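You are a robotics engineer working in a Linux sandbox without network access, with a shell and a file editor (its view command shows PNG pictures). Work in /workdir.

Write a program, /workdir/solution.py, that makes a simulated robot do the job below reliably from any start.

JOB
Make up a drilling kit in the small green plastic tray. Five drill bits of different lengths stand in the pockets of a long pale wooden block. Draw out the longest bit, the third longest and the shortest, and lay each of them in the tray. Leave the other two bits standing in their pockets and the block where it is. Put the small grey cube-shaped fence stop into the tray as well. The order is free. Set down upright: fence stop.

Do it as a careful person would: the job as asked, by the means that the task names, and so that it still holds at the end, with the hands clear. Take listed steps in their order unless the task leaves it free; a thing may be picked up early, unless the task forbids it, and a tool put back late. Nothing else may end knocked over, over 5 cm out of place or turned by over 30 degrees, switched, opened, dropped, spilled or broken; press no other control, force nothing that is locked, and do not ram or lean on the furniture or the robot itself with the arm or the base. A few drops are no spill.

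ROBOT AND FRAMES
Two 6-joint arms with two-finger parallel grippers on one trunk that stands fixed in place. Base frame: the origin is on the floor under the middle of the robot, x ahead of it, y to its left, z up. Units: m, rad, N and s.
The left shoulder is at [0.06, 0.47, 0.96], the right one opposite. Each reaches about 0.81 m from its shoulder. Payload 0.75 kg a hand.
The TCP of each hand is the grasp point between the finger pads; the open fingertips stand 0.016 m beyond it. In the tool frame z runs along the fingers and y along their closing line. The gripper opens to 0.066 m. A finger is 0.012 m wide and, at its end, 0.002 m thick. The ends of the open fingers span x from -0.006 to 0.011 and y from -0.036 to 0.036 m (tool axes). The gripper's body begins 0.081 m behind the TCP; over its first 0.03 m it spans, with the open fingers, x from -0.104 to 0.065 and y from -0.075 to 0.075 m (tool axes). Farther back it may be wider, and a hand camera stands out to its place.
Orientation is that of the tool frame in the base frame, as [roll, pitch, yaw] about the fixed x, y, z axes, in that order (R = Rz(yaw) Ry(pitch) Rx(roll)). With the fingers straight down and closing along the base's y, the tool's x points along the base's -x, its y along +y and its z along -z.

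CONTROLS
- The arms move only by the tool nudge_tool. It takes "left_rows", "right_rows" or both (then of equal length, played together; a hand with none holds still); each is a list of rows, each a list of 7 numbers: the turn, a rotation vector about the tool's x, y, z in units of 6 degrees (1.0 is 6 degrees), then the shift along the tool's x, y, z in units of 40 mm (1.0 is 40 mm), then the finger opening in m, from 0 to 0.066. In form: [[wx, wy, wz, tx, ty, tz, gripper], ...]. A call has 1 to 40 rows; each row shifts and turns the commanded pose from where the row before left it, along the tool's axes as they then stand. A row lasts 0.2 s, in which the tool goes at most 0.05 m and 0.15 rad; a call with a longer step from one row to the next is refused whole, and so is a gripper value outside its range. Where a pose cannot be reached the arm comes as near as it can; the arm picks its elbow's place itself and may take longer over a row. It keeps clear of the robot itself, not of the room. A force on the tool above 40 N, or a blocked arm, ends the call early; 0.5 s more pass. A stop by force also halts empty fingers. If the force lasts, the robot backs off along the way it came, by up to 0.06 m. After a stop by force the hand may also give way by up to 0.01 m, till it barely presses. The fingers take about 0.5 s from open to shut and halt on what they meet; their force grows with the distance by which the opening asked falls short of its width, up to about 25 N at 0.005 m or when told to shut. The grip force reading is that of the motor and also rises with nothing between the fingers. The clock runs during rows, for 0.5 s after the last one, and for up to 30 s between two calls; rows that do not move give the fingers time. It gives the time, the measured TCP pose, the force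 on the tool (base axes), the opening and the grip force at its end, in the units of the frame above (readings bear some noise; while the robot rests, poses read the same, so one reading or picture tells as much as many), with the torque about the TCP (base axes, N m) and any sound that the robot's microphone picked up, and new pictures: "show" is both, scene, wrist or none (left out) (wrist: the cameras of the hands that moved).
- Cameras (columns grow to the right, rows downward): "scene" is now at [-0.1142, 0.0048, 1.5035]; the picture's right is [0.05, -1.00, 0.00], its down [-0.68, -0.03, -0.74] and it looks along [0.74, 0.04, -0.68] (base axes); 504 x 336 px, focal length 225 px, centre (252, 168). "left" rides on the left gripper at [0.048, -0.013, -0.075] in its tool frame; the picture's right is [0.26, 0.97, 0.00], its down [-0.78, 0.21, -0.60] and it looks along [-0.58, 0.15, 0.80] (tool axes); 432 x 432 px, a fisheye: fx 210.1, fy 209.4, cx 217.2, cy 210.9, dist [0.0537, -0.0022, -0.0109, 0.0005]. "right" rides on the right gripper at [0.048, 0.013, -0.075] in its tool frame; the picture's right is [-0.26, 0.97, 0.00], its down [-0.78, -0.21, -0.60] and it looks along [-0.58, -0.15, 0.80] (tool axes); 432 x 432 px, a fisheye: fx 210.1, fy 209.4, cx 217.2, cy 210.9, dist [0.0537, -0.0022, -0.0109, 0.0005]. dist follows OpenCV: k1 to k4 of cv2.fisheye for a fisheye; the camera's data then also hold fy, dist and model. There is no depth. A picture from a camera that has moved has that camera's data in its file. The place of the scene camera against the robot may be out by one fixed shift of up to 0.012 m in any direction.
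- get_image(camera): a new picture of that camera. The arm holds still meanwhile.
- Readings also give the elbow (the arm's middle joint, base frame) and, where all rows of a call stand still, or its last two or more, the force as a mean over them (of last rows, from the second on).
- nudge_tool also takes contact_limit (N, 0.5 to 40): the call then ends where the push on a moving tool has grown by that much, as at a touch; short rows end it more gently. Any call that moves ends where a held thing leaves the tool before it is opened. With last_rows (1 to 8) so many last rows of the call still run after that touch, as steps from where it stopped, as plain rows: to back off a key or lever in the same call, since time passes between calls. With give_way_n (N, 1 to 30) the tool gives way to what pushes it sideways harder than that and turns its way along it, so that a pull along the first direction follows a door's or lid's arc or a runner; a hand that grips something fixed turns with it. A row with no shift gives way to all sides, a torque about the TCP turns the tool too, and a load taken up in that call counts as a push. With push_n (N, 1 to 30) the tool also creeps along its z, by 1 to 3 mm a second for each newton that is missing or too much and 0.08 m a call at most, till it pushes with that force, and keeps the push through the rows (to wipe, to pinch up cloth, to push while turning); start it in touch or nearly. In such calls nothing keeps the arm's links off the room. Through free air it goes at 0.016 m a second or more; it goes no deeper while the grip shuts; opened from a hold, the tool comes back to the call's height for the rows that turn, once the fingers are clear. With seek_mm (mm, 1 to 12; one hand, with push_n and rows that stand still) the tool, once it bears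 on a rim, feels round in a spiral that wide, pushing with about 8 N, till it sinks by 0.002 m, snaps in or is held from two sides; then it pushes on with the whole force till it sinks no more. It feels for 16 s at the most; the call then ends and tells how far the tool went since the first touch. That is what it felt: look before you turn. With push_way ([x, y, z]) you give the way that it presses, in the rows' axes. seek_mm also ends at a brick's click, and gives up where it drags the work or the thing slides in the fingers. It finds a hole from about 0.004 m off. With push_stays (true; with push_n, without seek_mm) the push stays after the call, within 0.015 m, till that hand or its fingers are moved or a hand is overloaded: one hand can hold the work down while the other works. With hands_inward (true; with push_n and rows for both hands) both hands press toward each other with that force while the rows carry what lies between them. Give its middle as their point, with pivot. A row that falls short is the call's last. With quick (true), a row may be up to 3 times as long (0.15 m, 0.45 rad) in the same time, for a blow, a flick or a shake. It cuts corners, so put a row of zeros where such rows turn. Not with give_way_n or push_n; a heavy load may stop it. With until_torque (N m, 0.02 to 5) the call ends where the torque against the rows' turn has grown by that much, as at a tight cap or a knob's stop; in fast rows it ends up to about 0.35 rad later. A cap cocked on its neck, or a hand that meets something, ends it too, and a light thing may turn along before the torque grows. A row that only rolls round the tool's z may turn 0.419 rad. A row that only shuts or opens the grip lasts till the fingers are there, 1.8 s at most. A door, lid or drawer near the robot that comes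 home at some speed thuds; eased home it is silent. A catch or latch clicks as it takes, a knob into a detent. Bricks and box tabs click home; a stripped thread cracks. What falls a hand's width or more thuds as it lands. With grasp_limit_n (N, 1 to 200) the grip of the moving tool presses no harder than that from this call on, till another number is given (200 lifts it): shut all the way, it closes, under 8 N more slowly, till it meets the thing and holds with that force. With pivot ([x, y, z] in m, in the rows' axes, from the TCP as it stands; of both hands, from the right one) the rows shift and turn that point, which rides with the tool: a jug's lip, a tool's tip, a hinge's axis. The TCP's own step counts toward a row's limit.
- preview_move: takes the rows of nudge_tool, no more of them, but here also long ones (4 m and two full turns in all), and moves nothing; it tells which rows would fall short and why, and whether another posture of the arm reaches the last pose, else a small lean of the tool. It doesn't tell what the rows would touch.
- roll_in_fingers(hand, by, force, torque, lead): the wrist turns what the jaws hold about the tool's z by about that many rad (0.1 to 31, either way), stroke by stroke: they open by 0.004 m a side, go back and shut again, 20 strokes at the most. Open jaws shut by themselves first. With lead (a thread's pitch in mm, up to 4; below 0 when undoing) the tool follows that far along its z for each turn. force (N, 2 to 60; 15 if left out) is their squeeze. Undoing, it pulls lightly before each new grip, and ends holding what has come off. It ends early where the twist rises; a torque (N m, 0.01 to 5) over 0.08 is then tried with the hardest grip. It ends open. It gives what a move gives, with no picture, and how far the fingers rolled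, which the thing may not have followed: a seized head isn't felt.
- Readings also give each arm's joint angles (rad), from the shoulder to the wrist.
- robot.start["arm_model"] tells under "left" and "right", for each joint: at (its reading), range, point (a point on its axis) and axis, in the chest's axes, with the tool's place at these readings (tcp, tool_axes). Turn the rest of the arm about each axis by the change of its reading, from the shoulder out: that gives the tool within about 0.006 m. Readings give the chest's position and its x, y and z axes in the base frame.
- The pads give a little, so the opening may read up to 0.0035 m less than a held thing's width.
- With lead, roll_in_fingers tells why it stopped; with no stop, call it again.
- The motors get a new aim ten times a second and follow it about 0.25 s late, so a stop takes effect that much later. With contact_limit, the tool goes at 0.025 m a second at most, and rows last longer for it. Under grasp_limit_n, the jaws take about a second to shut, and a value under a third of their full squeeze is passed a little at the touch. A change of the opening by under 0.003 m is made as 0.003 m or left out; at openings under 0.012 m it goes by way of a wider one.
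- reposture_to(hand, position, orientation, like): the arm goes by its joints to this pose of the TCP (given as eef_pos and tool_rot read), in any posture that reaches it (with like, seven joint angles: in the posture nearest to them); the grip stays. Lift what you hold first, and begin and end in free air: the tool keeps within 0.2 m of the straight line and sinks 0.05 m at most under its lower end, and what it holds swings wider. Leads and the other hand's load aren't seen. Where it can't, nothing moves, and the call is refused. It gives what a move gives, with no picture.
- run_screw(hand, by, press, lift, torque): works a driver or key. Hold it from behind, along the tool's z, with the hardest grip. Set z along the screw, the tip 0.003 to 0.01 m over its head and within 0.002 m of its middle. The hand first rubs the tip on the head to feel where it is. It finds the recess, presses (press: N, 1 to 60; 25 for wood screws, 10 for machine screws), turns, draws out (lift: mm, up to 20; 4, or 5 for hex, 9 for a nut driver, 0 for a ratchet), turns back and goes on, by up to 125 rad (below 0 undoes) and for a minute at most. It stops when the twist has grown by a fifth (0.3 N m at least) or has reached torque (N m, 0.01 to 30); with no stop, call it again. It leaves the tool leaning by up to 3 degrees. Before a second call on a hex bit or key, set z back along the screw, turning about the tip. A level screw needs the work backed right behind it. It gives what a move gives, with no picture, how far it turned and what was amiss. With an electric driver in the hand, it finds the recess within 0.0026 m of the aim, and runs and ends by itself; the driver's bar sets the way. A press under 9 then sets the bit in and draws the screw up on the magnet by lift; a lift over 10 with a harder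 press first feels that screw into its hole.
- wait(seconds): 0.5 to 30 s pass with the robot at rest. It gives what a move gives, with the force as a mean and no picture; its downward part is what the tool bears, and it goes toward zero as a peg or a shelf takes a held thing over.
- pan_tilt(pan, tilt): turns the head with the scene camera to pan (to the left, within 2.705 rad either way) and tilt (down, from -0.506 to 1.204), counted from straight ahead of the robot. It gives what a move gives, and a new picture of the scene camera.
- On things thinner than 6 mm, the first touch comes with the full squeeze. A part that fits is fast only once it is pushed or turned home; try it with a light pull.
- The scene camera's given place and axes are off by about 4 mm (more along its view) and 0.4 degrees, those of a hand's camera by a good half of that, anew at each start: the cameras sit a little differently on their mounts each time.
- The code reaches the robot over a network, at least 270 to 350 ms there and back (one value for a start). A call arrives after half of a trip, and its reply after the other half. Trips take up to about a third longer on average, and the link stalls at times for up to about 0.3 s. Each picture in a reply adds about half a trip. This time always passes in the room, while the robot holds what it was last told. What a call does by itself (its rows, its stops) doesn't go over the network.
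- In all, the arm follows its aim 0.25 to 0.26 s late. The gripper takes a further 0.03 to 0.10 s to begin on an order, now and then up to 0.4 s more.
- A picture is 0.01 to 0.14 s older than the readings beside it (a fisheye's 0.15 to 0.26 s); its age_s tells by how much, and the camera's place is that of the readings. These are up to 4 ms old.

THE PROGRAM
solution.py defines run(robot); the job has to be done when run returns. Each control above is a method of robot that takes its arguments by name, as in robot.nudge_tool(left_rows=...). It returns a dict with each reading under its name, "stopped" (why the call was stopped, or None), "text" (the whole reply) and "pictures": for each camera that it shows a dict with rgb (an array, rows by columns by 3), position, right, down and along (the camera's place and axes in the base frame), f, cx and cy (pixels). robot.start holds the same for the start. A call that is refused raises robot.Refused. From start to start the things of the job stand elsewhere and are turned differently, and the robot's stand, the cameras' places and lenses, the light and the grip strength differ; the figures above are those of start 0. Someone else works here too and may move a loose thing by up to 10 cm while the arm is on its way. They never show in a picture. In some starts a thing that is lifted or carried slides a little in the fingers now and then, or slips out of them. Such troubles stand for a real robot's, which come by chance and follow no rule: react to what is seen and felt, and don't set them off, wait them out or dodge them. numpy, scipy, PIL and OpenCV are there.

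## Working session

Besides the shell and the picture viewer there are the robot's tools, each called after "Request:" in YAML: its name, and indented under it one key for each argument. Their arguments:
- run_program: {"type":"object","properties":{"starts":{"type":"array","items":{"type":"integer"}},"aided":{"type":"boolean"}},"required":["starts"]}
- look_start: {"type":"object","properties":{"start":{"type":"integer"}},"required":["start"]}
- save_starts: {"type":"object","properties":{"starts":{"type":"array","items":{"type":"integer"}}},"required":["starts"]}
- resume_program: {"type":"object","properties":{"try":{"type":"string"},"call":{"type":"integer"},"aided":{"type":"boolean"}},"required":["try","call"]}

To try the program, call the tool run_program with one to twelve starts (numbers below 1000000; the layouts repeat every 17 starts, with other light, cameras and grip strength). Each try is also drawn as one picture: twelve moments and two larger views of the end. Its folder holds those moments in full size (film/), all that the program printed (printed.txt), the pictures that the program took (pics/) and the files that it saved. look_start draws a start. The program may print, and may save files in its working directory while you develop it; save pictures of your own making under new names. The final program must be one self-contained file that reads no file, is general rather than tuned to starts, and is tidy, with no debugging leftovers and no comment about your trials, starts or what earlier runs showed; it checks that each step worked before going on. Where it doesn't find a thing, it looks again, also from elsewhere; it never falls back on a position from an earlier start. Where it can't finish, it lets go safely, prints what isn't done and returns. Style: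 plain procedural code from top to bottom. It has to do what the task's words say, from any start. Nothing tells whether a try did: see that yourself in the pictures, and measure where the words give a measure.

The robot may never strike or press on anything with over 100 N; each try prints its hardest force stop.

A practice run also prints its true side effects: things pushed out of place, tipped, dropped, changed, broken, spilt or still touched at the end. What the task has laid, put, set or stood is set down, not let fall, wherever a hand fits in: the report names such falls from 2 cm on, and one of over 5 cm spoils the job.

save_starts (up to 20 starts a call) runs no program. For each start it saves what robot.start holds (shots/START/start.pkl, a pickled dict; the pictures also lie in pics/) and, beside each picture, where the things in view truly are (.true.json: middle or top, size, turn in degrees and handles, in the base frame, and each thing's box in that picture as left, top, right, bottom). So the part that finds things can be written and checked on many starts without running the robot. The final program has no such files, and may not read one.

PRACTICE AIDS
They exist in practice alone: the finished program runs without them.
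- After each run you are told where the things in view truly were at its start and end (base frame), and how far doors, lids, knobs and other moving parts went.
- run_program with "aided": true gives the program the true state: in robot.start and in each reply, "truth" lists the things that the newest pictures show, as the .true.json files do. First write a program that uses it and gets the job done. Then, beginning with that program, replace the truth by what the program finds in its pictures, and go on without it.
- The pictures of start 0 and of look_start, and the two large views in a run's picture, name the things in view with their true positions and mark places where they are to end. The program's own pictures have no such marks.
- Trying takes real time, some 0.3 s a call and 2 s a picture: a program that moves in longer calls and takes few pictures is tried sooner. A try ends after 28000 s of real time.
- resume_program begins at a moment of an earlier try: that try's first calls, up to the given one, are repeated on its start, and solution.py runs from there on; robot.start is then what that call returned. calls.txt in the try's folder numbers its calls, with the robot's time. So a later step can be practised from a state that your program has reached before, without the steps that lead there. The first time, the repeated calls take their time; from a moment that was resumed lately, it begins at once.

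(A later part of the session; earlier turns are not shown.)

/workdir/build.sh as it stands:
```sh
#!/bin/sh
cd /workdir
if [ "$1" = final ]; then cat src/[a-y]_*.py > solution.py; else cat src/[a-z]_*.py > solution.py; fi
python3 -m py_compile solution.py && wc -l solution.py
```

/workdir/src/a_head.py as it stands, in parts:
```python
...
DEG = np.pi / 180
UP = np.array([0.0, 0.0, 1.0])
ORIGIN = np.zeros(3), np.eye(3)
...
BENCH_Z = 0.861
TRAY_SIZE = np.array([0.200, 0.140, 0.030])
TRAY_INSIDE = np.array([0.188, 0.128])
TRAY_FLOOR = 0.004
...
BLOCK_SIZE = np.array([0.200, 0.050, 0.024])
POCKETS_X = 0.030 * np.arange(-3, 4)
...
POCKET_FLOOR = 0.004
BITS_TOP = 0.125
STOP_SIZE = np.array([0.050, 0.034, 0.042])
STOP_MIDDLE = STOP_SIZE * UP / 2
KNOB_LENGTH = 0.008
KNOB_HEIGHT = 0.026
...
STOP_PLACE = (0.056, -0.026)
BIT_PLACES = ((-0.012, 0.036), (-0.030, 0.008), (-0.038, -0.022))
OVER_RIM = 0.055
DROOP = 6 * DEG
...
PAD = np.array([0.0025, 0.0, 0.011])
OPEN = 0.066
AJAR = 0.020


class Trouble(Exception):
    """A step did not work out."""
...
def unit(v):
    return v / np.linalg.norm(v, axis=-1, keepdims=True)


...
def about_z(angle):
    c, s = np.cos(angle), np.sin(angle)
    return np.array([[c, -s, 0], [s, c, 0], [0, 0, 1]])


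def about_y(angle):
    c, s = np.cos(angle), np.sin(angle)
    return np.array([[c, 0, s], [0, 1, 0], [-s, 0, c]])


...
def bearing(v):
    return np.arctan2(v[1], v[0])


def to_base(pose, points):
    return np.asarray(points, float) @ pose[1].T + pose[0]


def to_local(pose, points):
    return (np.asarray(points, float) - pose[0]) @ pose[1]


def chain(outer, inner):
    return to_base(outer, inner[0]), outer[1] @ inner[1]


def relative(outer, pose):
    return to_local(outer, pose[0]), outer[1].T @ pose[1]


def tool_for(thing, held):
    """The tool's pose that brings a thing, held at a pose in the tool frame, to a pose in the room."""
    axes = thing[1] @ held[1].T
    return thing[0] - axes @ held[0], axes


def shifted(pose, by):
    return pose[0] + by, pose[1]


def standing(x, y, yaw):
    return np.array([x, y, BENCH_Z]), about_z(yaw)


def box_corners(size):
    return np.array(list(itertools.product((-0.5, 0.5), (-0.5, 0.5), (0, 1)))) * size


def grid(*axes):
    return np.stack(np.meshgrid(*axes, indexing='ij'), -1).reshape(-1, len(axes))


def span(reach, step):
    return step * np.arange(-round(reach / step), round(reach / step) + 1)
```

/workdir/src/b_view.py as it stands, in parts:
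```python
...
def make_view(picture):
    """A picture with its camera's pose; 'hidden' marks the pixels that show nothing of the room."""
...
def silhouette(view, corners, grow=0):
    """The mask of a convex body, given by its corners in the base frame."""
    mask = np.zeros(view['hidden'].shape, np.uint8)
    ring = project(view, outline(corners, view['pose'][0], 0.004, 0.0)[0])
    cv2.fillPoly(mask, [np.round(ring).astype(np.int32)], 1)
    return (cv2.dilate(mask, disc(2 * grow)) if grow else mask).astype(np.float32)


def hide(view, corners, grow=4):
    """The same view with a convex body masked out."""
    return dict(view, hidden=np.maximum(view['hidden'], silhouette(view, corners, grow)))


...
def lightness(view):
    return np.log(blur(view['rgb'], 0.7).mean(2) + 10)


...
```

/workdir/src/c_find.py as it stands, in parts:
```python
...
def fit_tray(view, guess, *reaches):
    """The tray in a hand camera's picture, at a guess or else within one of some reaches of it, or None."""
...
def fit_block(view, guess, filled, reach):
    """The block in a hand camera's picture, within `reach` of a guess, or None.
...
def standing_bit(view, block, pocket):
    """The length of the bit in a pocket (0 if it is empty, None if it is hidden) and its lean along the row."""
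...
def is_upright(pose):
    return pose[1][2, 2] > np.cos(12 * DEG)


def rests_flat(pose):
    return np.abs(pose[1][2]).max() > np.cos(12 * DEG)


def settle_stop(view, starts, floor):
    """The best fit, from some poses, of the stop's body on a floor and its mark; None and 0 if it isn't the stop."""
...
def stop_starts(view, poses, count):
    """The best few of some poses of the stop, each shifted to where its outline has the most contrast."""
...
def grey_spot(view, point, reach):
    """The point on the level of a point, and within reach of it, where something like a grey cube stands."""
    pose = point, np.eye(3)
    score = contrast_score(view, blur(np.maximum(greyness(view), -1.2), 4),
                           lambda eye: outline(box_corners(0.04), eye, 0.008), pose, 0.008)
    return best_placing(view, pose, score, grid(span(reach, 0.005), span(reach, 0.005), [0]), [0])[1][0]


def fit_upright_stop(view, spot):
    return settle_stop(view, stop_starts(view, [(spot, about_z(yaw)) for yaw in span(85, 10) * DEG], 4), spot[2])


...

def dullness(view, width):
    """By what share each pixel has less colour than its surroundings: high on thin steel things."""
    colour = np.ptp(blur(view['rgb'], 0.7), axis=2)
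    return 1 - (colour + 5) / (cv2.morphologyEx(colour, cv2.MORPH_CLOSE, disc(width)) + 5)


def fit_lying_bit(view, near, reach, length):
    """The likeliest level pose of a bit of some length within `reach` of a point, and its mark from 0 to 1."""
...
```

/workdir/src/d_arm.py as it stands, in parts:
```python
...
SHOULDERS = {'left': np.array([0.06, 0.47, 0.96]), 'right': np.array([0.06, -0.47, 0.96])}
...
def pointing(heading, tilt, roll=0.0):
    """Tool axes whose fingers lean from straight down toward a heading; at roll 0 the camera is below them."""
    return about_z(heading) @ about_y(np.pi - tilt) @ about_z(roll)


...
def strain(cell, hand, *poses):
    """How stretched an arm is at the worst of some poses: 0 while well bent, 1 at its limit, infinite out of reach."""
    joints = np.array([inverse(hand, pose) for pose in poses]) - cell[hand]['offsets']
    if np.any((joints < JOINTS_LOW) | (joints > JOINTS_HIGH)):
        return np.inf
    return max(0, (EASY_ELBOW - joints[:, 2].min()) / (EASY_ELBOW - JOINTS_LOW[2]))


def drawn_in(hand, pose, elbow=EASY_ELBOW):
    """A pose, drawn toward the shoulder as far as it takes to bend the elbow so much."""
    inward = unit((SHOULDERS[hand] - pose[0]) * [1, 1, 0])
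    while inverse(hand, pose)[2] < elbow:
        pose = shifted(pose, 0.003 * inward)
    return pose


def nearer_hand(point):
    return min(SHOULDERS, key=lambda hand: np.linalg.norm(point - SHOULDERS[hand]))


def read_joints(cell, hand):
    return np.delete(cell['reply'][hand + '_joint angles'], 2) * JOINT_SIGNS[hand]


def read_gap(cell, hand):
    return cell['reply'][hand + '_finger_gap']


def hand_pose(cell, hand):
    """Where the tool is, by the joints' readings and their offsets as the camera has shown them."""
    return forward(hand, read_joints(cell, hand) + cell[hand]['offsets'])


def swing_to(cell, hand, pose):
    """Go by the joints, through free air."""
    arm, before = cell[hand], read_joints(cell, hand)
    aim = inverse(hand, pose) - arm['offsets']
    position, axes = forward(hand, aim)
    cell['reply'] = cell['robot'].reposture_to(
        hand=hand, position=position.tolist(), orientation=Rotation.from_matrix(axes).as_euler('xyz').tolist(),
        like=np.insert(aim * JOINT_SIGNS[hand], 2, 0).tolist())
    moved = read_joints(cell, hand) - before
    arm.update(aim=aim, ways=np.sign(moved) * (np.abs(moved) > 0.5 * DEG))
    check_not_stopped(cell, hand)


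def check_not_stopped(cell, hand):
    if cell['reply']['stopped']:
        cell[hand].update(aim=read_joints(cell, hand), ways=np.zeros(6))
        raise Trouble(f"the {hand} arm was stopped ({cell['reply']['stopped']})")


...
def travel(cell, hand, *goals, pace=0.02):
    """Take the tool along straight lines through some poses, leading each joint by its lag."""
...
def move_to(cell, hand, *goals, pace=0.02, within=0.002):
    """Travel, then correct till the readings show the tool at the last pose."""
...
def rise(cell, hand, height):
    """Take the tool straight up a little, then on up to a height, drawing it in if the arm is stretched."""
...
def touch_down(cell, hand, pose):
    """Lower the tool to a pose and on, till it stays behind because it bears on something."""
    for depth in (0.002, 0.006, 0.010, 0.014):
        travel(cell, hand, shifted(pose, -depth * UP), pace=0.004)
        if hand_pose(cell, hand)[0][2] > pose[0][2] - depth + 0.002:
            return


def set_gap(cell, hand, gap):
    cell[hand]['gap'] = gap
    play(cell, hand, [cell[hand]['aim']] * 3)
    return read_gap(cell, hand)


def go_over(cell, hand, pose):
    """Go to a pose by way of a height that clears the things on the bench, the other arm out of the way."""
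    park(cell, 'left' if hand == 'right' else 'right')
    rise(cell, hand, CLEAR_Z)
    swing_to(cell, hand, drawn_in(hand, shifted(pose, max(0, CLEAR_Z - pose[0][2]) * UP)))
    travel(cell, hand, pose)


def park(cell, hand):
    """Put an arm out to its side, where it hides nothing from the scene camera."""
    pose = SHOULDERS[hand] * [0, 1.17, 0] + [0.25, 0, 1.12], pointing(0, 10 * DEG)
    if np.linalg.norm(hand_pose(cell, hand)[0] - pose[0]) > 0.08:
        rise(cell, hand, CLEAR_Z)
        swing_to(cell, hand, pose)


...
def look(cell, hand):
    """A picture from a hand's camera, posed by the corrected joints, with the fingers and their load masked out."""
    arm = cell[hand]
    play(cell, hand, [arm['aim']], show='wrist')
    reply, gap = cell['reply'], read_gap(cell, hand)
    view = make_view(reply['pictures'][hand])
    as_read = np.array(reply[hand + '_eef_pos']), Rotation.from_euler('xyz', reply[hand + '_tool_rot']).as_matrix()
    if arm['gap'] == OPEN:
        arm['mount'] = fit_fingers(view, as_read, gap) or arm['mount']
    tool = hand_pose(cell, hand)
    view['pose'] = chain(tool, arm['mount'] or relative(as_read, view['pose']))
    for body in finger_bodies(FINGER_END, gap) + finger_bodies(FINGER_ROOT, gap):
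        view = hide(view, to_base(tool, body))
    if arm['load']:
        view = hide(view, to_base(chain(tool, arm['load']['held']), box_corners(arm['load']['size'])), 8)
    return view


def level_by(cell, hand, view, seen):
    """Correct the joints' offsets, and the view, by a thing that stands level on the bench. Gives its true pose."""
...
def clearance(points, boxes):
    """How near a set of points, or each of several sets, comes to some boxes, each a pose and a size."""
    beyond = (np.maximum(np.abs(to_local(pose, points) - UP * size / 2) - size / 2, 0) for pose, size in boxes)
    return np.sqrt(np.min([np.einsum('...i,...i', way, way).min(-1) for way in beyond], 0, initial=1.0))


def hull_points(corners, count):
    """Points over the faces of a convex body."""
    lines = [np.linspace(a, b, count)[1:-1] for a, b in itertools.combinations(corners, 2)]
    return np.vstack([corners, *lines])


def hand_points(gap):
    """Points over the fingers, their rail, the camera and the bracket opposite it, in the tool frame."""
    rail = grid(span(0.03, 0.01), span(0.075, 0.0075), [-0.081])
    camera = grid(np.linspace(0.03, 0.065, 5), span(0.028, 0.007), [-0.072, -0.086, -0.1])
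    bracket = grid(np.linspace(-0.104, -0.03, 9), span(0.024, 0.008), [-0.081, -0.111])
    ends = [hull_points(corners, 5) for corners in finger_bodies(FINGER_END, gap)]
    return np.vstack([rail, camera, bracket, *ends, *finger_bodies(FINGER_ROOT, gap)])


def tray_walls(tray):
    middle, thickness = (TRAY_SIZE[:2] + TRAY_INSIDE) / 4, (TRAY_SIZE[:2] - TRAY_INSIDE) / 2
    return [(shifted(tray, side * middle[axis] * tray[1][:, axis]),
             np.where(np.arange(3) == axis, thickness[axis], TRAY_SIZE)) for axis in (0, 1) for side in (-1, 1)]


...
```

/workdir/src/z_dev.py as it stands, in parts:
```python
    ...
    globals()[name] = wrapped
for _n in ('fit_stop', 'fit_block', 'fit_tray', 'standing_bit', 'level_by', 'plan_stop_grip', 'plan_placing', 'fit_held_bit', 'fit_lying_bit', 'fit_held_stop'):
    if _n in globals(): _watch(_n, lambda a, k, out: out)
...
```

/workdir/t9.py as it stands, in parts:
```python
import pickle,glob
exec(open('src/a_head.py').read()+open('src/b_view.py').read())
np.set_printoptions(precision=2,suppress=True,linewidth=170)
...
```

```bash
cd /workdir && cp -r src old/src_v3b && python3 - <<'E'
p='src/c_find.py'; s=open(p).read()
a=s.index('def fit_upright_stop('); b=s.index('def dullness(')
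new='''def toppled_poses(spot):
    """The ways in which the stop may rest at a spot on a side or an edge."""
    angles = np.arange(0, 180, 15) * DEG
    turns = [about_z(yaw) @ about_y(tip) @ np.roll(np.eye(3), edge, 0)
             for edge, tip, yaw in itertools.product(range(3), angles, angles)]
    poses = [(spot + STOP_SIZE @ np.abs(axes[2]) / 2 * UP - axes @ STOP_MIDDLE, axes) for axes in turns]
    return [pose for pose in poses if not rests_flat(pose) or abs(pose[1][2, 2]) < 0.5]


def right_way_up(view, pose, likely):
    """Of the four poses that a toppled stop's body looks alike in, the one that its knob shows.

    Where the knob is out of sight, it is the one whose top faces most nearly a likely way.
    """
    busy = ndimage.gaussian_gradient_magnitude(lightness(view), 0.7)
    knob = box_corners(np.array([0.009, 0.005, 0.009])) + [0, 0.022, KNOB_HEIGHT - 0.0045]

    def mark(way):
        faces_us = unit(to_local(way, view['pose'][0]) - STOP_MIDDLE)[1] > 0.55
        return way[1][:, 2] @ likely + (100 * busy[silhouette(view, to_base(way, knob)) > 0].mean() - 6.5 if faces_us else 0)

    flips = map(np.diag, ([1, 1, 1], [-1, -1, 1], [1, -1, -1], [-1, 1, -1]))
    return max((chain(pose, (STOP_MIDDLE - flip @ STOP_MIDDLE, flip)) for flip in flips), key=mark)


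def fit_stop(view, point):
    """The stop's body in a hand camera's picture, near a point on the bench, however it rests; or None."""
    spots = np.unique([grey_spot(view, point, reach) for reach in (0.04, 0.12)], axis=0)
    starts = [start for spot in spots
              for start in stop_starts(view, [(spot, about_z(yaw)) for yaw in span(85, 10) * DEG], 4)]
    upright, mark = settle_stop(view, starts, point[2])
    if mark > 0.88:
        return upright
    starts = [start for spot, flat in itertools.product(spots, (True, False))
              for start in stop_starts(view, [pose for pose in toppled_poses(spot) if rests_flat(pose) == flat], 8)]
    toppled, toppled_mark = settle_stop(view, starts, point[2])
    return toppled if toppled_mark > max(0.88, mark + 0.12) else upright


def refit_stop(view, guess):
    """The stop's body close to a guess, or None."""
    nearby = stop_starts(view, [(guess[0], about_z(yaw) @ guess[1]) for yaw in span(8, 8) * DEG], 1)
    return settle_stop(view, [guess, *nearby], to_base(guess, box_corners(STOP_SIZE))[:, 2].min())[0]


'''
s=s[:a]+new+s[b:]
open(p,'w').write(s)

p='src/d_arm.py'; s=open(p).read()
s=s.replace('''def check_not_stopped(cell, hand):
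    if cell['reply']['stopped']:
        cell[hand].update(aim=read_joints(cell, hand), ways=np.zeros(6))
        raise Trouble(f"the {hand} arm was stopped ({cell['reply']['stopped']})")
''','''def check_arm(cell, hand):
    """Make sure that the last move has run to its end and that the hand still holds its load."""
    arm, stopped = cell[hand], cell['reply']['stopped']
    if stopped:
        arm.update(aim=read_joints(cell, hand), ways=np.zeros(6))
    if arm['load'] and read_gap(cell, hand) < EMPTY_GAP:
        thing, middle = arm['load']['thing'], to_base(hand_pose(cell, hand), PAD)
        thing['pose'], arm['load'] = relative(cell['tray'], standing(middle[0], middle[1], 0)), None
        raise Trouble(f"the {thing['name']} has slipped out of the fingers")
    if stopped:
        raise Trouble(f'the {hand} arm was stopped ({stopped})')
''').replace('check_not_stopped','check_arm')
s=s.replace('''def nearer_hand(point):
    return min(SHOULDERS, key=lambda hand: np.linalg.norm(point - SHOULDERS[hand]))
''','''def hands_for(point):
    """Both hands, the one nearer to a point first."""
    return sorted(SHOULDERS, key=lambda hand: np.linalg.norm(point - SHOULDERS[hand]))
''')
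s=s.replace("box_corners(arm['load']['size'])), 8)","box_corners(arm['load']['thing']['size'])), 8)")
s=s.replace('''    """Points over the fingers, their rail, the camera and the bracket opposite it, in the tool frame."""
''','''    """Points over the fingers, their rail, the camera, the bracket opposite it and the wrist, in the tool frame."""
''').replace('''    ends = [hull_points(corners, 5)''','''    wrist = grid(span(0.036, 0.018), span(0.036, 0.018), [-0.125, -0.15, -0.175, -0.2])
    ends = [hull_points(corners, 5)''').replace("[rail, camera, bracket, *ends","[rail, camera, bracket, wrist, *ends")
a=s.index('def tray_walls(')
s=s[:a].rstrip('\n')+'\n'
open(p,'w').write(s)
p='src/a_head.py'; s=open(p).read()
s=s.replace("AJAR = 0.020\n","AJAR = 0.020\nEMPTY_GAP = 0.001\n")
open(p,'w').write(s)
E
cat > src/e_task.py <<'E'


# ---------------------------------------------------------------- what is on the bench

def fence_stop():
    """A thing of the kit. Its pose, once known, is kept in the tray's frame.

    size is the box that holds it and core the part of that which has to pass between the fingers.
    It is picked up by the pads at one of some heights, from an opening, best at a tilt,
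    and with the hand keeping some leeway from the floor.
    """
    return {'name': 'fence stop', 'pocket': None, 'pose': None, 'put': False, 'place': STOP_PLACE,
            'size': STOP_SIZE + [0, 2 * KNOB_LENGTH, 0], 'core': STOP_SIZE, 'thinnest': STOP_SIZE[1] - 0.005,
            'heights': KNOB_HEIGHT + np.array([0, 0.006, 0.011]), 'opening': OPEN, 'tilt': 25 * DEG, 'leeway': 0.006}


def drill_bit(name, pocket, length, place):
    return {'name': name, 'pocket': pocket, 'pose': None, 'put': False, 'place': place,
            'size': np.array([length, 0.008, 0.008]), 'core': np.array([0.025, 0.008, 0.008]), 'thinnest': EMPTY_GAP,
            'heights': np.arange(0.006, 0.0105, 0.001), 'opening': 0.03, 'tilt': 0.0, 'leeway': 0.0}


def tray_walls(tray):
    """The tray's walls as boxes, each a pose and a size."""
    middle, thickness = (TRAY_SIZE[:2] + TRAY_INSIDE) / 4, (TRAY_SIZE[:2] - TRAY_INSIDE) / 2
    return [(shifted(tray, side * middle[axis] * tray[1][:, axis]),
             np.where(np.arange(3) == axis, thickness[axis], TRAY_SIZE)) for axis in (0, 1) for side in (-1, 1)]


def block_boxes(cell):
    """Boxes round the block and the bits that stand in it."""
    if cell['block'] is None:
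        return []
    return [(cell['block'], BLOCK_SIZE)] + [
        (chain(cell['block'], (np.array([POCKETS_X[pocket], 0, 0]), np.eye(3))), np.array([0.02, 0.02, length + 0.012]))
        for pocket, (length, _) in cell['standing'].items()]


def obstacles(cell, thing):
    """Boxes round all that is known to be on the bench, but for one thing."""
    others = [other for other in cell['things'] if other is not thing and other['pose']]
    return tray_walls(cell['tray']) + block_boxes(cell) + [(pose_of(cell, other), other['size']) for other in others]


def pose_of(cell, thing):
    return thing['pose'] and chain(cell['tray'], thing['pose'])


def is_over_tray(point):
    """Whether a point in the tray's frame lies within its walls."""
    return np.all(np.abs(point[..., :2]) < TRAY_INSIDE / 2, -1)


def is_in_place(thing):
    return thing['put'] and is_upright(thing['pose']) and is_over_tray(thing['pose'][0])


def cheapest(options):
    """The best of some pairs of a cost and a choice; None if no cost is finite."""
    return min([(np.inf, None), *options], key=lambda option: option[0])[1]


def facing(pose, axis, way):
    """The same pose, turned half round if need be so that its x or y points along a way."""
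    return pose if pose[1][:, axis] @ way > 0 else (pose[0], pose[1] @ about_z(np.pi))


# ---------------------------------------------------------------- looking for things

def guesses(cell, last_seen, spotter):
    """Where a thing may be: where it was last seen, then wherever the scene camera shows its like."""
    if last_seen:
        yield last_seen
    for pan, tilt in ((0, 0.75), (-0.4, 0.65), (0.4, 0.65), (0, 0.95)):
        park_both(cell)
        cell['reply'] = cell['robot'].pan_tilt(pan=pan, tilt=tilt)
        yield from spotter(make_view(cell['reply']['pictures']['scene']))


def look_at(cell, hand, point, distance, least_tilt=35):
    """Bring a hand's camera before a point on the bench. Gives its picture, or None if the point is too far."""
    options = []
    for farther, tilt in grid([0, 0.04, 0.08], np.arange(least_tilt, 66, 5) * DEG):
        axes = pointing(bearing(point - SHOULDERS[hand]), tilt)
        pose = point - (distance + farther) * axes[:, 2], axes
        if clearance(to_base(pose, hand_points(OPEN)), block_boxes(cell)) > 0.03:
            options.append((tilt + 10 * farther + strain(cell, hand, pose), pose))
    pose = cheapest(options)
    if pose is None:
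        return None
    go_over(cell, hand, pose)
    if not cell[hand]['load']:
        set_gap(cell, hand, OPEN)
    return look(cell, hand)


def find_tray(cell, hand):
    """Find the tray with a hand's camera. Gives the picture."""
    for guess in guesses(cell, cell['tray'], spot_trays):
        view = look_at(cell, hand, guess[0], 0.17)
        tray = view and fit_tray(view, facing(guess, 0, guess[0]), 0.036, 0.12)
        if tray:
            cell['tray'], cell['tray seen by'] = level_by(cell, hand, view, tray), hand
            return view
    raise Trouble('the tray is not to be found')


def know_tray(cell, hand):
    """Each arm has its own error, so the tray counts as known only to the hand that saw it last."""
    if cell['tray seen by'] != hand:
        find_tray(cell, hand)


def find_block(cell):
    """Look at the block's row and note the length and the lean of each bit in it. Gives the hand that looked."""
    for guess in guesses(cell, cell['block'], spot_blocks):
        hand = hands_for(guess[0])[0]
        guess = facing(guess, 1, guess[0] - SHOULDERS[hand])
        for height, reach in ((0.135, 0.04), (0.155, 0.1), (0.12, 0.04)):
            axes = guess[1] @ pointing(np.pi / 2, 47 * DEG)
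            pose = guess[0] + height * UP - 0.11 * axes[:, 2], axes
            if strain(cell, hand, pose) > 1:
                continue
            go_over(cell, hand, pose)
            set_gap(cell, hand, OPEN)
            view = look(cell, hand)
            block = fit_block(view, guess, None, reach)
            if block:
                bits = [standing_bit(view, block, pocket) for pocket in range(len(POCKETS_X))]
                cell['block'] = guess = level_by(cell, hand, view, block)
                if all(length is not None for length, _ in bits):
                    cell['standing'] = {pocket: bit for pocket, bit in enumerate(bits) if bit[0] > 0}
                    return hand
    raise Trouble('the block with the bits is not to be found')


def rank_bits(cell):
    """The pockets and lengths of the five bits, the longest first."""
    find_block(cell)
    ranked = sorted(((pocket, length) for pocket, (length, _) in cell['standing'].items()), key=lambda bit: -bit[1])
    if len(ranked) != 5 or min(a[1] - b[1] for a, b in zip(ranked, ranked[1:])) < 0.002:
        raise Trouble('the block does not show five bits of different lengths')
    return ranked


def past_walls(cell, view, point):
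    """The same view without those of the tray's walls that stand between the camera and a point."""
    for pose, size in tray_walls(cell['tray']):
        if np.prod(to_local(pose, [view['pose'][0], point])[:, size.argmin()]) < 0:
            view = hide(view, to_base(pose, box_corners(size)))
    return view


def find_stop(cell, stop, hand):
    """Find the stop with a hand's camera, the nearer one if none is named. Gives that hand."""
    for guess in guesses(cell, pose_of(cell, stop), spot_stops):
        looker, point = hand or hands_for(guess[0])[0], to_base(guess, STOP_MIDDLE)
        know_tray(cell, looker)
        for _ in range(3):
            point[2] = BENCH_Z + 0.003
            view = look_at(cell, looker, point + 0.02 * UP, 0.14)
            pose = view and fit_stop(past_walls(cell, view, point), point)
            if pose is None:
                break
            expected, point = point, to_base(pose, STOP_MIDDLE)
            if np.linalg.norm((point - expected)[:2]) < 0.035:
                if clearance([point], [(cell['tray'], TRAY_SIZE)]) < 0.07:
                    cell['tray'] = fit_tray(view, cell['tray'], 0.024) or cell['tray']
                if not is_upright(pose):
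                    wall, size = min(tray_walls(cell['tray']), key=lambda box: clearance([point], [box]))
                    across = wall[1][:, size.argmin()]
                    pose = right_way_up(view, pose, 4 * UP + np.sign(across @ (point - wall[0])) * across)
                stop['pose'] = relative(cell['tray'], pose)
                return looker
    raise Trouble('the fence stop is not to be found')


def see_bit(cell, view, bit, point, reach):
    """A bit that lies within reach of a point, clear of all else that is known; or None."""
    for pose, size in obstacles(cell, bit):
        view = hide(view, to_base(pose, box_corners(size)), 2)
    floor = cell['tray'][0][2] + (TRAY_FLOOR if is_over_tray(to_local(cell['tray'], point)) else 0.001)
    pose, mark = fit_lying_bit(view, np.append(point[:2], floor + 0.004), reach, bit['size'][0])
    return shifted(pose, -0.004 * UP) if mark > 0.5 else None


def find_bit(cell, bit, hand):
    """Find a bit that is out of its pocket: where it was last known to be, in the tray or round the block."""
    hand = hand or hands_for(cell['block'][0])[0]
    view = find_tray(cell, hand)
    last = pose_of(cell, bit) or cell['block']
    pose = see_bit(cell, view, bit, last[0], 0.015) if bit['put'] else None
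    for point in (last[0], cell['tray'][0], *to_base(cell['block'], grid([0, -0.12, 0.12], [0.08, -0.04], [0]))):
        for reach in (0.12, 0.03):
            if pose is None or reach < 0.1:
                pass
        if pose:
            break
        view = look_at(cell, hand, point, 0.15, 15)
        pose = view and see_bit(cell, view, bit, point, 0.12)
    if pose is None:
        raise Trouble(f"the {bit['name']} is not to be found")
    bit['pose'] = relative(cell['tray'], pose)
    return hand


def find(cell, thing, hand=None):
    return (find_stop if thing['pocket'] is None else find_bit)(cell, thing, hand)


def see_again(cell, view, thing):
    """Whether a picture shows a thing close to where it was last seen; its pose is brought up to date."""
    last = pose_of(cell, thing)
    if thing['pocket'] is None:
        pose = refit_stop(past_walls(cell, view, last[0]), last)
    else:
        pose = see_bit(cell, view, thing, last[0], 0.015)
    if pose:
        thing['pose'] = relative(cell['tray'], facing(pose, 0, last[1][:, 0]))
    return pose is not None


# ---------------------------------------------------------------- putting down

def make_load(thing, held, opening, droop=0.0, hover=0.0):
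    """A thing as it is held: its pose in the tool frame and the opening that frees it. It is let go of
    with its far end drooping by an angle, and a little above the floor or else on touching it."""
    return {'thing': thing, 'held': held, 'opening': min(OPEN, opening), 'droop': droop, 'hover': hover}


def strain_over(cell, hand, place, tilt):
    """Roughly how stretched an arm is over a place in the tray, with its fingers at some tilt."""
    point = to_base(cell['tray'], [*place, OVER_RIM + 0.02])
    return min(1.5, strain(cell, hand, (point, pointing(bearing(point - SHOULDERS[hand]), tilt))))


def plan_placing(cell, hand, load, place):
    """The tool's pose at which to put a load down, or None if there is no room. All is in the tray's frame.

    The load is tried round a place, turned every way, for a pose in which it and the hand keep clear of all else.
    """
    def effort(placing):
        tool = chain(cell['tray'], chain(placing, level))
        if clearance(to_base(tool, shape), block_boxes(cell)) < 0.01:
            return np.inf
        return strain(cell, hand, tool, shifted(tool, OVER_RIM * UP))

    level, shape = tool_for((np.zeros(3), about_y(load['droop'])), load['held']), hand_points(load['opening'])
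    body = to_base(chain(level, load['held']), hull_points(box_corners(load['thing']['size']), 8))
    points = np.vstack([body, to_base(level, shape)])
    lift = (TRAY_FLOOR + load['hover'] - points[:, 2].min()) * UP
    level, points = shifted(level, lift), points[points[:, 2] + lift[2] < 0.05] + lift
    boxes = [(relative(cell['tray'], pose), size) for pose, size in obstacles(cell, load['thing'])]
    outward, place = unit(-to_local(cell['tray'], SHOULDERS[hand]) * [1, 1, 0]), np.append(place[:2], 0)
    for step in (0.004, 0.012):
        shifts = grid(span(7 * step, step), span(5 * step, step), [0])
        shifts = shifts[is_over_tray(place + shifts) == is_over_tray(place)]
        options = []
        for axes in map(about_z, np.arange(0, 360, 5) * DEG):
            rooms = clearance((place + shifts)[:, None] + points @ axes.T, boxes)
            astray = np.abs(shifts[:, 0]) + np.abs(shifts[:, 1:2] + body @ axes[1]).mean(1)
            costs = 100 * astray - 1000 * np.minimum(rooms, 0.008) - outward @ axes @ level[1][:, 2]
            options += [(costs[i] + 1.5 * effort((place + shifts[i], axes)), chain((place + shifts[i], axes), level))
                        for i in np.argsort(costs)[:12] if rooms[i] > 0.003]
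        if cheapest(options):
            return cheapest(options)
    return None


def carry_over(cell, hand, place):
    """Carry a hand's load to above a free spot at a place. Gives the tool's pose for putting it down there."""
    spot = plan_placing(cell, hand, cell[hand]['load'], place)
    if spot is None:
        raise Trouble(f"there is no room for the {cell[hand]['load']['thing']['name']}")
    over, tool = chain(cell['tray'], shifted(spot, OVER_RIM * UP)), hand_pose(cell, hand)
    travel(cell, hand, drawn_in(hand, (np.append(over[0][:2], max(over[0][2], tool[0][2])), tool[1])), over)
    return spot


def set_down(cell, hand, spot):
    """Lower a hand's load, let go of it and draw the hand up."""
    load, down = cell[hand]['load'], chain(cell['tray'], spot)
    move_to(cell, hand, shifted(down, 0.045 * UP), shifted(down, 0.008 * UP), pace=0.008)
    if load['hover']:
        travel(cell, hand, down, pace=0.004)
    else:
        touch_down(cell, hand, down)
    position, axes = chain(spot, load['held'])
    load['thing'].update(pose=(np.append(position[:2], TRAY_FLOOR), about_z(bearing(axes[:, 0]))), put=True)
    cell[hand]['load'] = None
    set_gap(cell, hand, load['opening'])
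    rise(cell, hand, down[0][2] + 0.07)


def put_in_tray(cell, hand):
    """Put a hand's load into the tray, after a look from above it that shows the tray still to be there."""
    spot = carry_over(cell, hand, cell[hand]['load']['thing']['place'])
    view = look(cell, hand)
    tray = fit_tray(view, cell['tray'])
    if tray is None:
        find_tray(cell, hand)
        go_over(cell, hand, chain(cell['tray'], shifted(spot, OVER_RIM * UP)))
        view = look(cell, hand)
        tray = fit_tray(view, cell['tray'])
    if tray:
        cell['tray'] = level_by(cell, hand, view, tray)
    set_down(cell, hand, spot)


# ---------------------------------------------------------------- picking up

def grasp(cell, hand, thing):
    """Shut the fingers on a thing. Gives the width that they hold; if that can't be the thing's, they open again."""
    opening, width = cell[hand]['gap'], set_gap(cell, hand, 0.0)
    if thing['thinnest'] < width < opening - 0.003:
        thing.update(pose=None, put=False, home=to_base(hand_pose(cell, hand), PAD))
        return width
    set_gap(cell, hand, opening)
    return None


def short_of(tool):
    return shifted(tool, 0.03 * UP - 0.03 * tool[1][:, 2])


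def plan_grip(cell, hand, thing):
    """A grip by which a thing can be put into the tray the right way up, or None if there is none.

    Gives the tool's pose in the thing's frame, and the thing's pose in the tool frame once the pads have
    squared it. Grips that are square, low, roomy and easy on the arm come first.
    """
    pose, shape, others = pose_of(cell, thing), hand_points(thing['opening']), obstacles(cell, thing)
    floor, outward = to_base(pose, box_corners(thing['core']))[:, 2].min(), unit(pose[0] - SHOULDERS[hand])
    skews = span(40 if is_upright(pose) else 0, 10) * DEG
    options = []
    for side, skew, tilt, height in grid(np.arange(4) * np.pi / 2, skews, span(65, 5) * DEG, thing['heights']):
        square, axes = pointing(side, tilt), pointing(side + skew, tilt)
        grip = height * UP - axes @ PAD, axes
        tool = chain(pose, grip)
        if thing['core'] @ np.abs(axes[:, 1]) > thing['opening'] - 0.007:
            continue
        effort = strain(cell, hand, tool, short_of(tool), shifted(tool, 0.02 * UP))
        if effort == np.inf or min(to_base(grip, shape)[:, 2].min(), to_base(tool, shape)[:, 2].min() - floor) < thing['leeway']:
            continue
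        way_in = [tool, short_of(tool), drawn_in(hand, shifted(short_of(tool), 0.05 * UP))]
        room = clearance(np.vstack([to_base(stage, shape) for stage in way_in]), others)
        if room > 0.002:
            cost = abs(tilt - thing['tilt']) + 3 * abs(skew) + 30 * height + 300 * max(0, 0.008 - room)
            cost += 0.6 * (effort + strain_over(cell, hand, thing['place'], abs(tilt))) - 0.3 * tool[1][:, 2] @ outward
            options.append((cost, (side, tilt, height), grip, relative((height * UP - square @ PAD, square), ORIGIN)))
    tried = set()
    for _, hold, grip, held in sorted(options, key=lambda option: option[0]):
        if hold not in tried and len(tried) < 12:
            tried.add(hold)
            if plan_placing(cell, hand, make_load(thing, held, thing['opening'] - 0.006), thing['place']):
                return grip, held
    return None


def pick_up(cell, thing):
    """Find a thing that stands or lies on the bench or in the tray, grip it and lift it. Gives the hand."""
    hand = find(cell, thing)
    plan = plan_grip(cell, hand, thing)
    if plan is None and plan_grip(cell, other_hand(hand), thing):
        hand = find(cell, thing, other_hand(hand))
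        plan = plan_grip(cell, hand, thing)
    if plan is None:
        raise Trouble(f"the {thing['name']} cannot be gripped where it is")
    grip, held = plan
    tool = chain(pose_of(cell, thing), grip)
    go_over(cell, hand, short_of(tool))
    set_gap(cell, hand, thing['opening'])
    for _ in range(4):
        move_to(cell, hand, short_of(tool), pace=0.012)
        if not see_again(cell, look(cell, hand), thing):
            raise Trouble(f"the {thing['name']} is no longer where it was")
        expected, tool = tool, chain(pose_of(cell, thing), grip)
        if np.linalg.norm(tool[0] - expected[0]) < 0.004:
            break
    if thing['leeway']:
        move_to(cell, hand, tool, pace=0.008)
    else:
        move_to(cell, hand, shifted(tool, 0.008 * UP), pace=0.008)
        touch_down(cell, hand, tool)
    width = grasp(cell, hand, thing)
    if width is None:
        raise Trouble(f"the fingers have missed the {thing['name']}")
    cell[hand]['load'] = make_load(thing, held, width + 0.01)
    by_block = clearance([tool[0]], block_boxes(cell)) < 0.06
    rise(cell, hand, tool[0][2] + (BITS_TOP + 0.02 if by_block else OVER_RIM))
    return hand


# ---------------------------------------------------------------- drawing a bit

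def see_block(cell, hand, reach):
    upright = [pocket for pocket, (_, lean) in cell['standing'].items() if abs(lean) < 0.07]
    view = look(cell, hand)
    block = fit_block(view, cell['block'], upright, reach)
    if block is None:
        raise Trouble('the block does not show in the hand camera')
    cell['block'] = level_by(cell, hand, view, block)


def move_by_block(cell, hand, *poses, **how):
    move_to(cell, hand, *[chain(cell['block'], pose) for pose in poses], **how)


def settle_by_block(cell, hand, pose):
    """Move and look in turn till the camera shows the tool at a pose in the block's frame."""
    for _ in range(5):
        move_by_block(cell, hand, pose, pace=0.008, within=0.0012)
        see_block(cell, hand, 0.009)
        if np.all(np.abs(to_local(cell['block'], hand_pose(cell, hand)[0]) - pose[0]) < [0.002, 0.003, 0.005]):
            return
    raise Trouble('the hand does not come to rest before the bit')


def plan_drawing(cell, hand, bit):
    """The grip near a standing bit's top, and the way that lifts it out and past the block's end, in the block's frame."""
    foot, gripped = np.array([POCKETS_X[bit['pocket']], 0, POCKET_FLOOR]), bit['size'][0] - 0.03
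    others = [length for pocket, (length, _) in cell['standing'].items() if pocket != bit['pocket']]
    height = max(POCKET_FLOOR + max(others, default=0) + 0.032, TRAY_SIZE[2] + 0.034 + gripped)
    end = np.copysign(BLOCK_SIZE[0] / 2, to_local(cell['block'], cell['tray'][0])[0])
    options = []
    for tilt in np.arange(45, 60, 2) * DEG:
        axes = pointing(np.pi / 2, tilt)
        grip = foot + gripped * UP - axes @ PAD, axes
        away = [(np.array([x, grip[0][1] + y, height]), axes) for x, y in ((foot[0], 0), (foot[0], 0.025), (end, 0.025))]
        effort = strain(cell, hand, *[chain(cell['block'], pose) for pose in (grip, *away)])
        effort = max(effort, strain_over(cell, hand, (-0.045, 0), np.pi / 2 - DROOP - tilt))
        options.append((tilt + effort, (grip, away)))
    if cheapest(options) is None:
        raise Trouble(f"the {bit['name']} is out of reach")
    return cheapest(options)


def draw_out(cell, hand, bit):
    """Grip a standing bit and draw it out. One that leans across the row is felt for farther off and nearer by."""
    length, lean = bit['size'][0], cell['standing'][bit['pocket']][1]
    grip, away = plan_drawing(cell, hand, bit)
    before = shifted(grip, [0, -0.03, 0.012])
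    set_gap(cell, hand, AJAR + min(0.012, abs(lean) * length))
    move_by_block(cell, hand, shifted(before, [0, -0.025, 0.06]), shifted(before, [0, -0.025, 0.015]), within=0.005)
    see_block(cell, hand, 0.018)
    settle_by_block(cell, hand, before)
    for deeper in (0, 0.009, -0.009):
        settle_by_block(cell, hand, shifted(grip, [0, deeper, 0]))
        tool = relative(cell['block'], hand_pose(cell, hand))
        width = grasp(cell, hand, bit)
        if width:
            break
    else:
        raise Trouble(f"the fingers have missed the {bit['name']}")
    del cell['standing'][bit['pocket']]
    bit['home'] = to_base(cell['block'], [0, 0.07, 0])
    pose = np.array([tool[0][0], deeper + 0.004, POCKET_FLOOR + length / 2]), about_z(-np.pi / 2) @ about_y(np.pi / 2)
    cell[hand]['load'] = make_load(bit, relative(tool, pose), width + 0.0115, DROOP, 0.003)
    move_by_block(cell, hand, shifted(tool, 0.028 * UP), pace=0.005, within=0.004)
    move_by_block(cell, hand, *away, pace=0.012, within=0.006)


# ---------------------------------------------------------------- the job

def loaded_hand(cell):
    """The hand that still holds something from a step that was cut short, lifted clear; or None."""
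    for hand in SHOULDERS:
        if cell[hand]['load']:
            rise(cell, hand, BENCH_Z + BITS_TOP + cell[hand]['load']['thing']['size'][0])
            return hand
    return None


def take(cell, thing):
    """Get a thing into a hand, from its pocket or from wherever it is. Gives the hand."""
    if thing['pocket'] is not None:
        know_tray(cell, hands_for(cell['block'][0])[0])
        hand = find_block(cell)
        if thing['pocket'] in cell['standing']:
            draw_out(cell, hand, thing)
            return hand
    return pick_up(cell, thing)


def bring(cell, thing):
    """Put a thing into the tray, unless that is done, and see that it rests there as it should."""
    if not thing['put']:
        put_in_tray(cell, loaded_hand(cell) or take(cell, thing))
    find(cell, thing)
    thing['put'] = is_in_place(thing)
    if not thing['put']:
        raise Trouble(f"the {thing['name']} does not rest in the tray as it should")
    return True


def let_go(cell):
    """Put down what a hand still holds, on the bench near where it came from."""
    hand = loaded_hand(cell)
    if hand:
        thing = cell[hand]['load']['thing']
        set_down(cell, hand, carry_over(cell, hand, to_local(cell['tray'], thing['home'])))
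    return True


def not_showing(cell, things):
    """Those of some things that one more look into the tray doesn't show in their places."""
    view = find_tray(cell, cell['tray seen by'])
    return [thing for thing in things if not see_again(cell, view, thing)]


def persist(cell, step, *details):
    """Do a step, anew after each trouble. Gives its result, or None if it never worked."""
    for _ in range(6):
        try:
            return step(cell, *details)
        except (Trouble, cell['robot'].Refused) as trouble:
            print(f'Trouble: {trouble}.')
    return None


def bring_each(cell, things):
    """Bring some things into the tray. Gives those with which that didn't work."""
    failed = []
    for thing in things:
        busy = any(cell[hand]['load'] for hand in SHOULDERS)
        if busy or not persist(cell, bring, thing):
            failed.append(thing)
            persist(cell, let_go)
    return failed


def run(robot):
    cell = {'robot': robot, 'reply': robot.start, 'tray': None, 'tray seen by': None, 'block': None,
            'standing': {pocket: (BITS_TOP, 0.0) for pocket in range(len(POCKETS_X))}, 'things': [fence_stop()]}
    for hand in SHOULDERS:
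        cell[hand] = {'aim': read_joints(cell, hand), 'ways': np.zeros(6), 'offsets': np.zeros(6), 'mount': None,
                      'gap': OPEN, 'load': None}
    ranked = persist(cell, rank_bits) or []
    for name, bit, place in zip(('longest bit', 'third longest bit', 'shortest bit'), ranked[::2], BIT_PLACES):
        cell['things'].append(drill_bit(name, *bit, place))

    failed = [thing['name'] for thing in bring_each(cell, cell['things'])]
    done = [thing for thing in cell['things'] if thing['name'] not in failed]
    if done:
        failed += [thing['name'] for thing in bring_each(cell, persist(cell, not_showing, done) or [])]

    undone = [f'the {name} is not known to rest in the tray as it should' for name in failed]
    if not ranked:
        undone.append('the bits could not be told apart, so none was drawn')
    elif not persist(cell, find_block) or any(pocket not in cell['standing'] for pocket, _ in ranked[1::2]):
        undone.append('the other two bits are not known to stand in their pockets')
    persist(cell, park_both)
    print('Not done: ' + '; '.join(undone) + '.' if undone else 'The kit is made up.')
E
python3 - <<'E'
p='/workdir/src/e_task.py'; s=open(p).read()
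s=s.replace('''        for reach in (0.12, 0.03):
            if pose is None or reach < 0.1:
                pass
''','')
open(p,'w').write(s)
p='/workdir/src/d_arm.py'; s=open(p).read()
s=s.replace('''def read_joints(''','''def other_hand(hand):
    return 'left' if hand == 'right' else 'right'


def read_joints(''',1).replace("park(cell, 'left' if hand == 'right' else 'right')","park(cell, other_hand(hand))")
s=s.replace('''        swing_to(cell, hand, pose)


# ----''','''        swing_to(cell, hand, pose)


def park_both(cell):
    for hand in SHOULDERS:
        park(cell, hand)


# ----''')
open(p,'w').write(s)
p='/workdir/src/z_dev.py'; s=open(p).read()
s=s.replace("'plan_stop_grip'","'plan_grip', 'refit_stop', 'right_way_up'")
open(p,'w').write(s)
E
./build.sh; cat t27.py
```

```text
1533 solution.py
from dev import *
for k in map(int,sys.argv[1:]):
    T=truth0(k)
    c={'tray':facing_away(T['tray'],0,ORIGIN[0]),'block':facing_away(T['block'],1,SHOULDERS['left']),'stop':T['stop'],'kit':{},'standing':{1:(.084,0),2:(.09,0),3:(.096,0),4:(.108,0),5:(.12,0)}}
    for h in SHOULDERS: c[h]={'offsets':np.zeros(6)}
    t=time.time(); g=plan_stop_grip(c,'right'); load=stop_load(relative(g,ORIGIN),.05 if abs(g[1][0,1])>.7 else .041); spot=plan_placing(c,'right',load); th=chain(spot,load['held'])
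    c['kit']['stop']=th,load['size']; hd=bearing(g[1][:,2])/DEG
    out=f'{k} {time.time()-t:.1f}s tilt {np.arccos(-g[1][2,2])/DEG:.0f} skew {(hd+45)%90-45:.0f} h {to_base(g,PAD)[2]:.3f} elb {inverse("right",over_stop(chain(c["stop"],g)))[2]/DEG:.0f} {inverse("right",chain(c["tray"],shifted(spot,.055*UP)))[2]/DEG:.0f} stop {th[0][:2]*1000} hd {bearing(spot[1][:,2])/DEG:.0f}'
    for (pocket,length,width),place in zip(((5,.12,.01),(3,.096,.006),(1,.084,.004)),BIT_PLACES):
        foot=np.array([POCKETS_X[pocket],0,POCKET_FLOOR]); grip,away=plan_drawing(c,'left',pocket); tilt=np.arccos(-grip[1][2,2]); del c['standing'][pocket]
        bit=foot+[0,width/2,length/2],about_z(-np.pi/2)@about_y(np.pi/2)
        load=bit_load(relative(grip,bit),length,width,place,6*DEG); t=time.time(); spot=plan_placing(c,'left',load)
        if spot is None: out+=' | NONE'; continue
        th=chain(spot,load['held']); pts=np.vstack([to_base(th,hull_points(box_corners(load['size']),6)),to_base(spot,hand_points(load['opening']))])
        room=clearance(pts,tray_walls(ORIGIN)+list(c['kit'].values()))
        over=chain(c['tray'],shifted(spot,.055*UP)); tool=chain(c['block'],away[-1]); unt=np.append(over[0][:2],max(over[0][2],tool[0][2])),tool[1]
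        out+=f' | t{tilt/DEG:.0f} e{min(inverse("left",chain(c["block"],p))[2] for p in away)/DEG:.0f} {th[0][:2]*1000} {bearing(th[1][:,0])/DEG:.0f} room {room*1000:.0f} e{inverse("left",over)[2]/DEG:.0f} in{np.linalg.norm(drawn_in("left",unt)[0]-unt[0])*1000:.0f}'
        c['kit'][pocket]=(th[0]*[1,1,0]+.004*UP,about_z(bearing(th[1][:,0]))),load['size']
    print(out)
```

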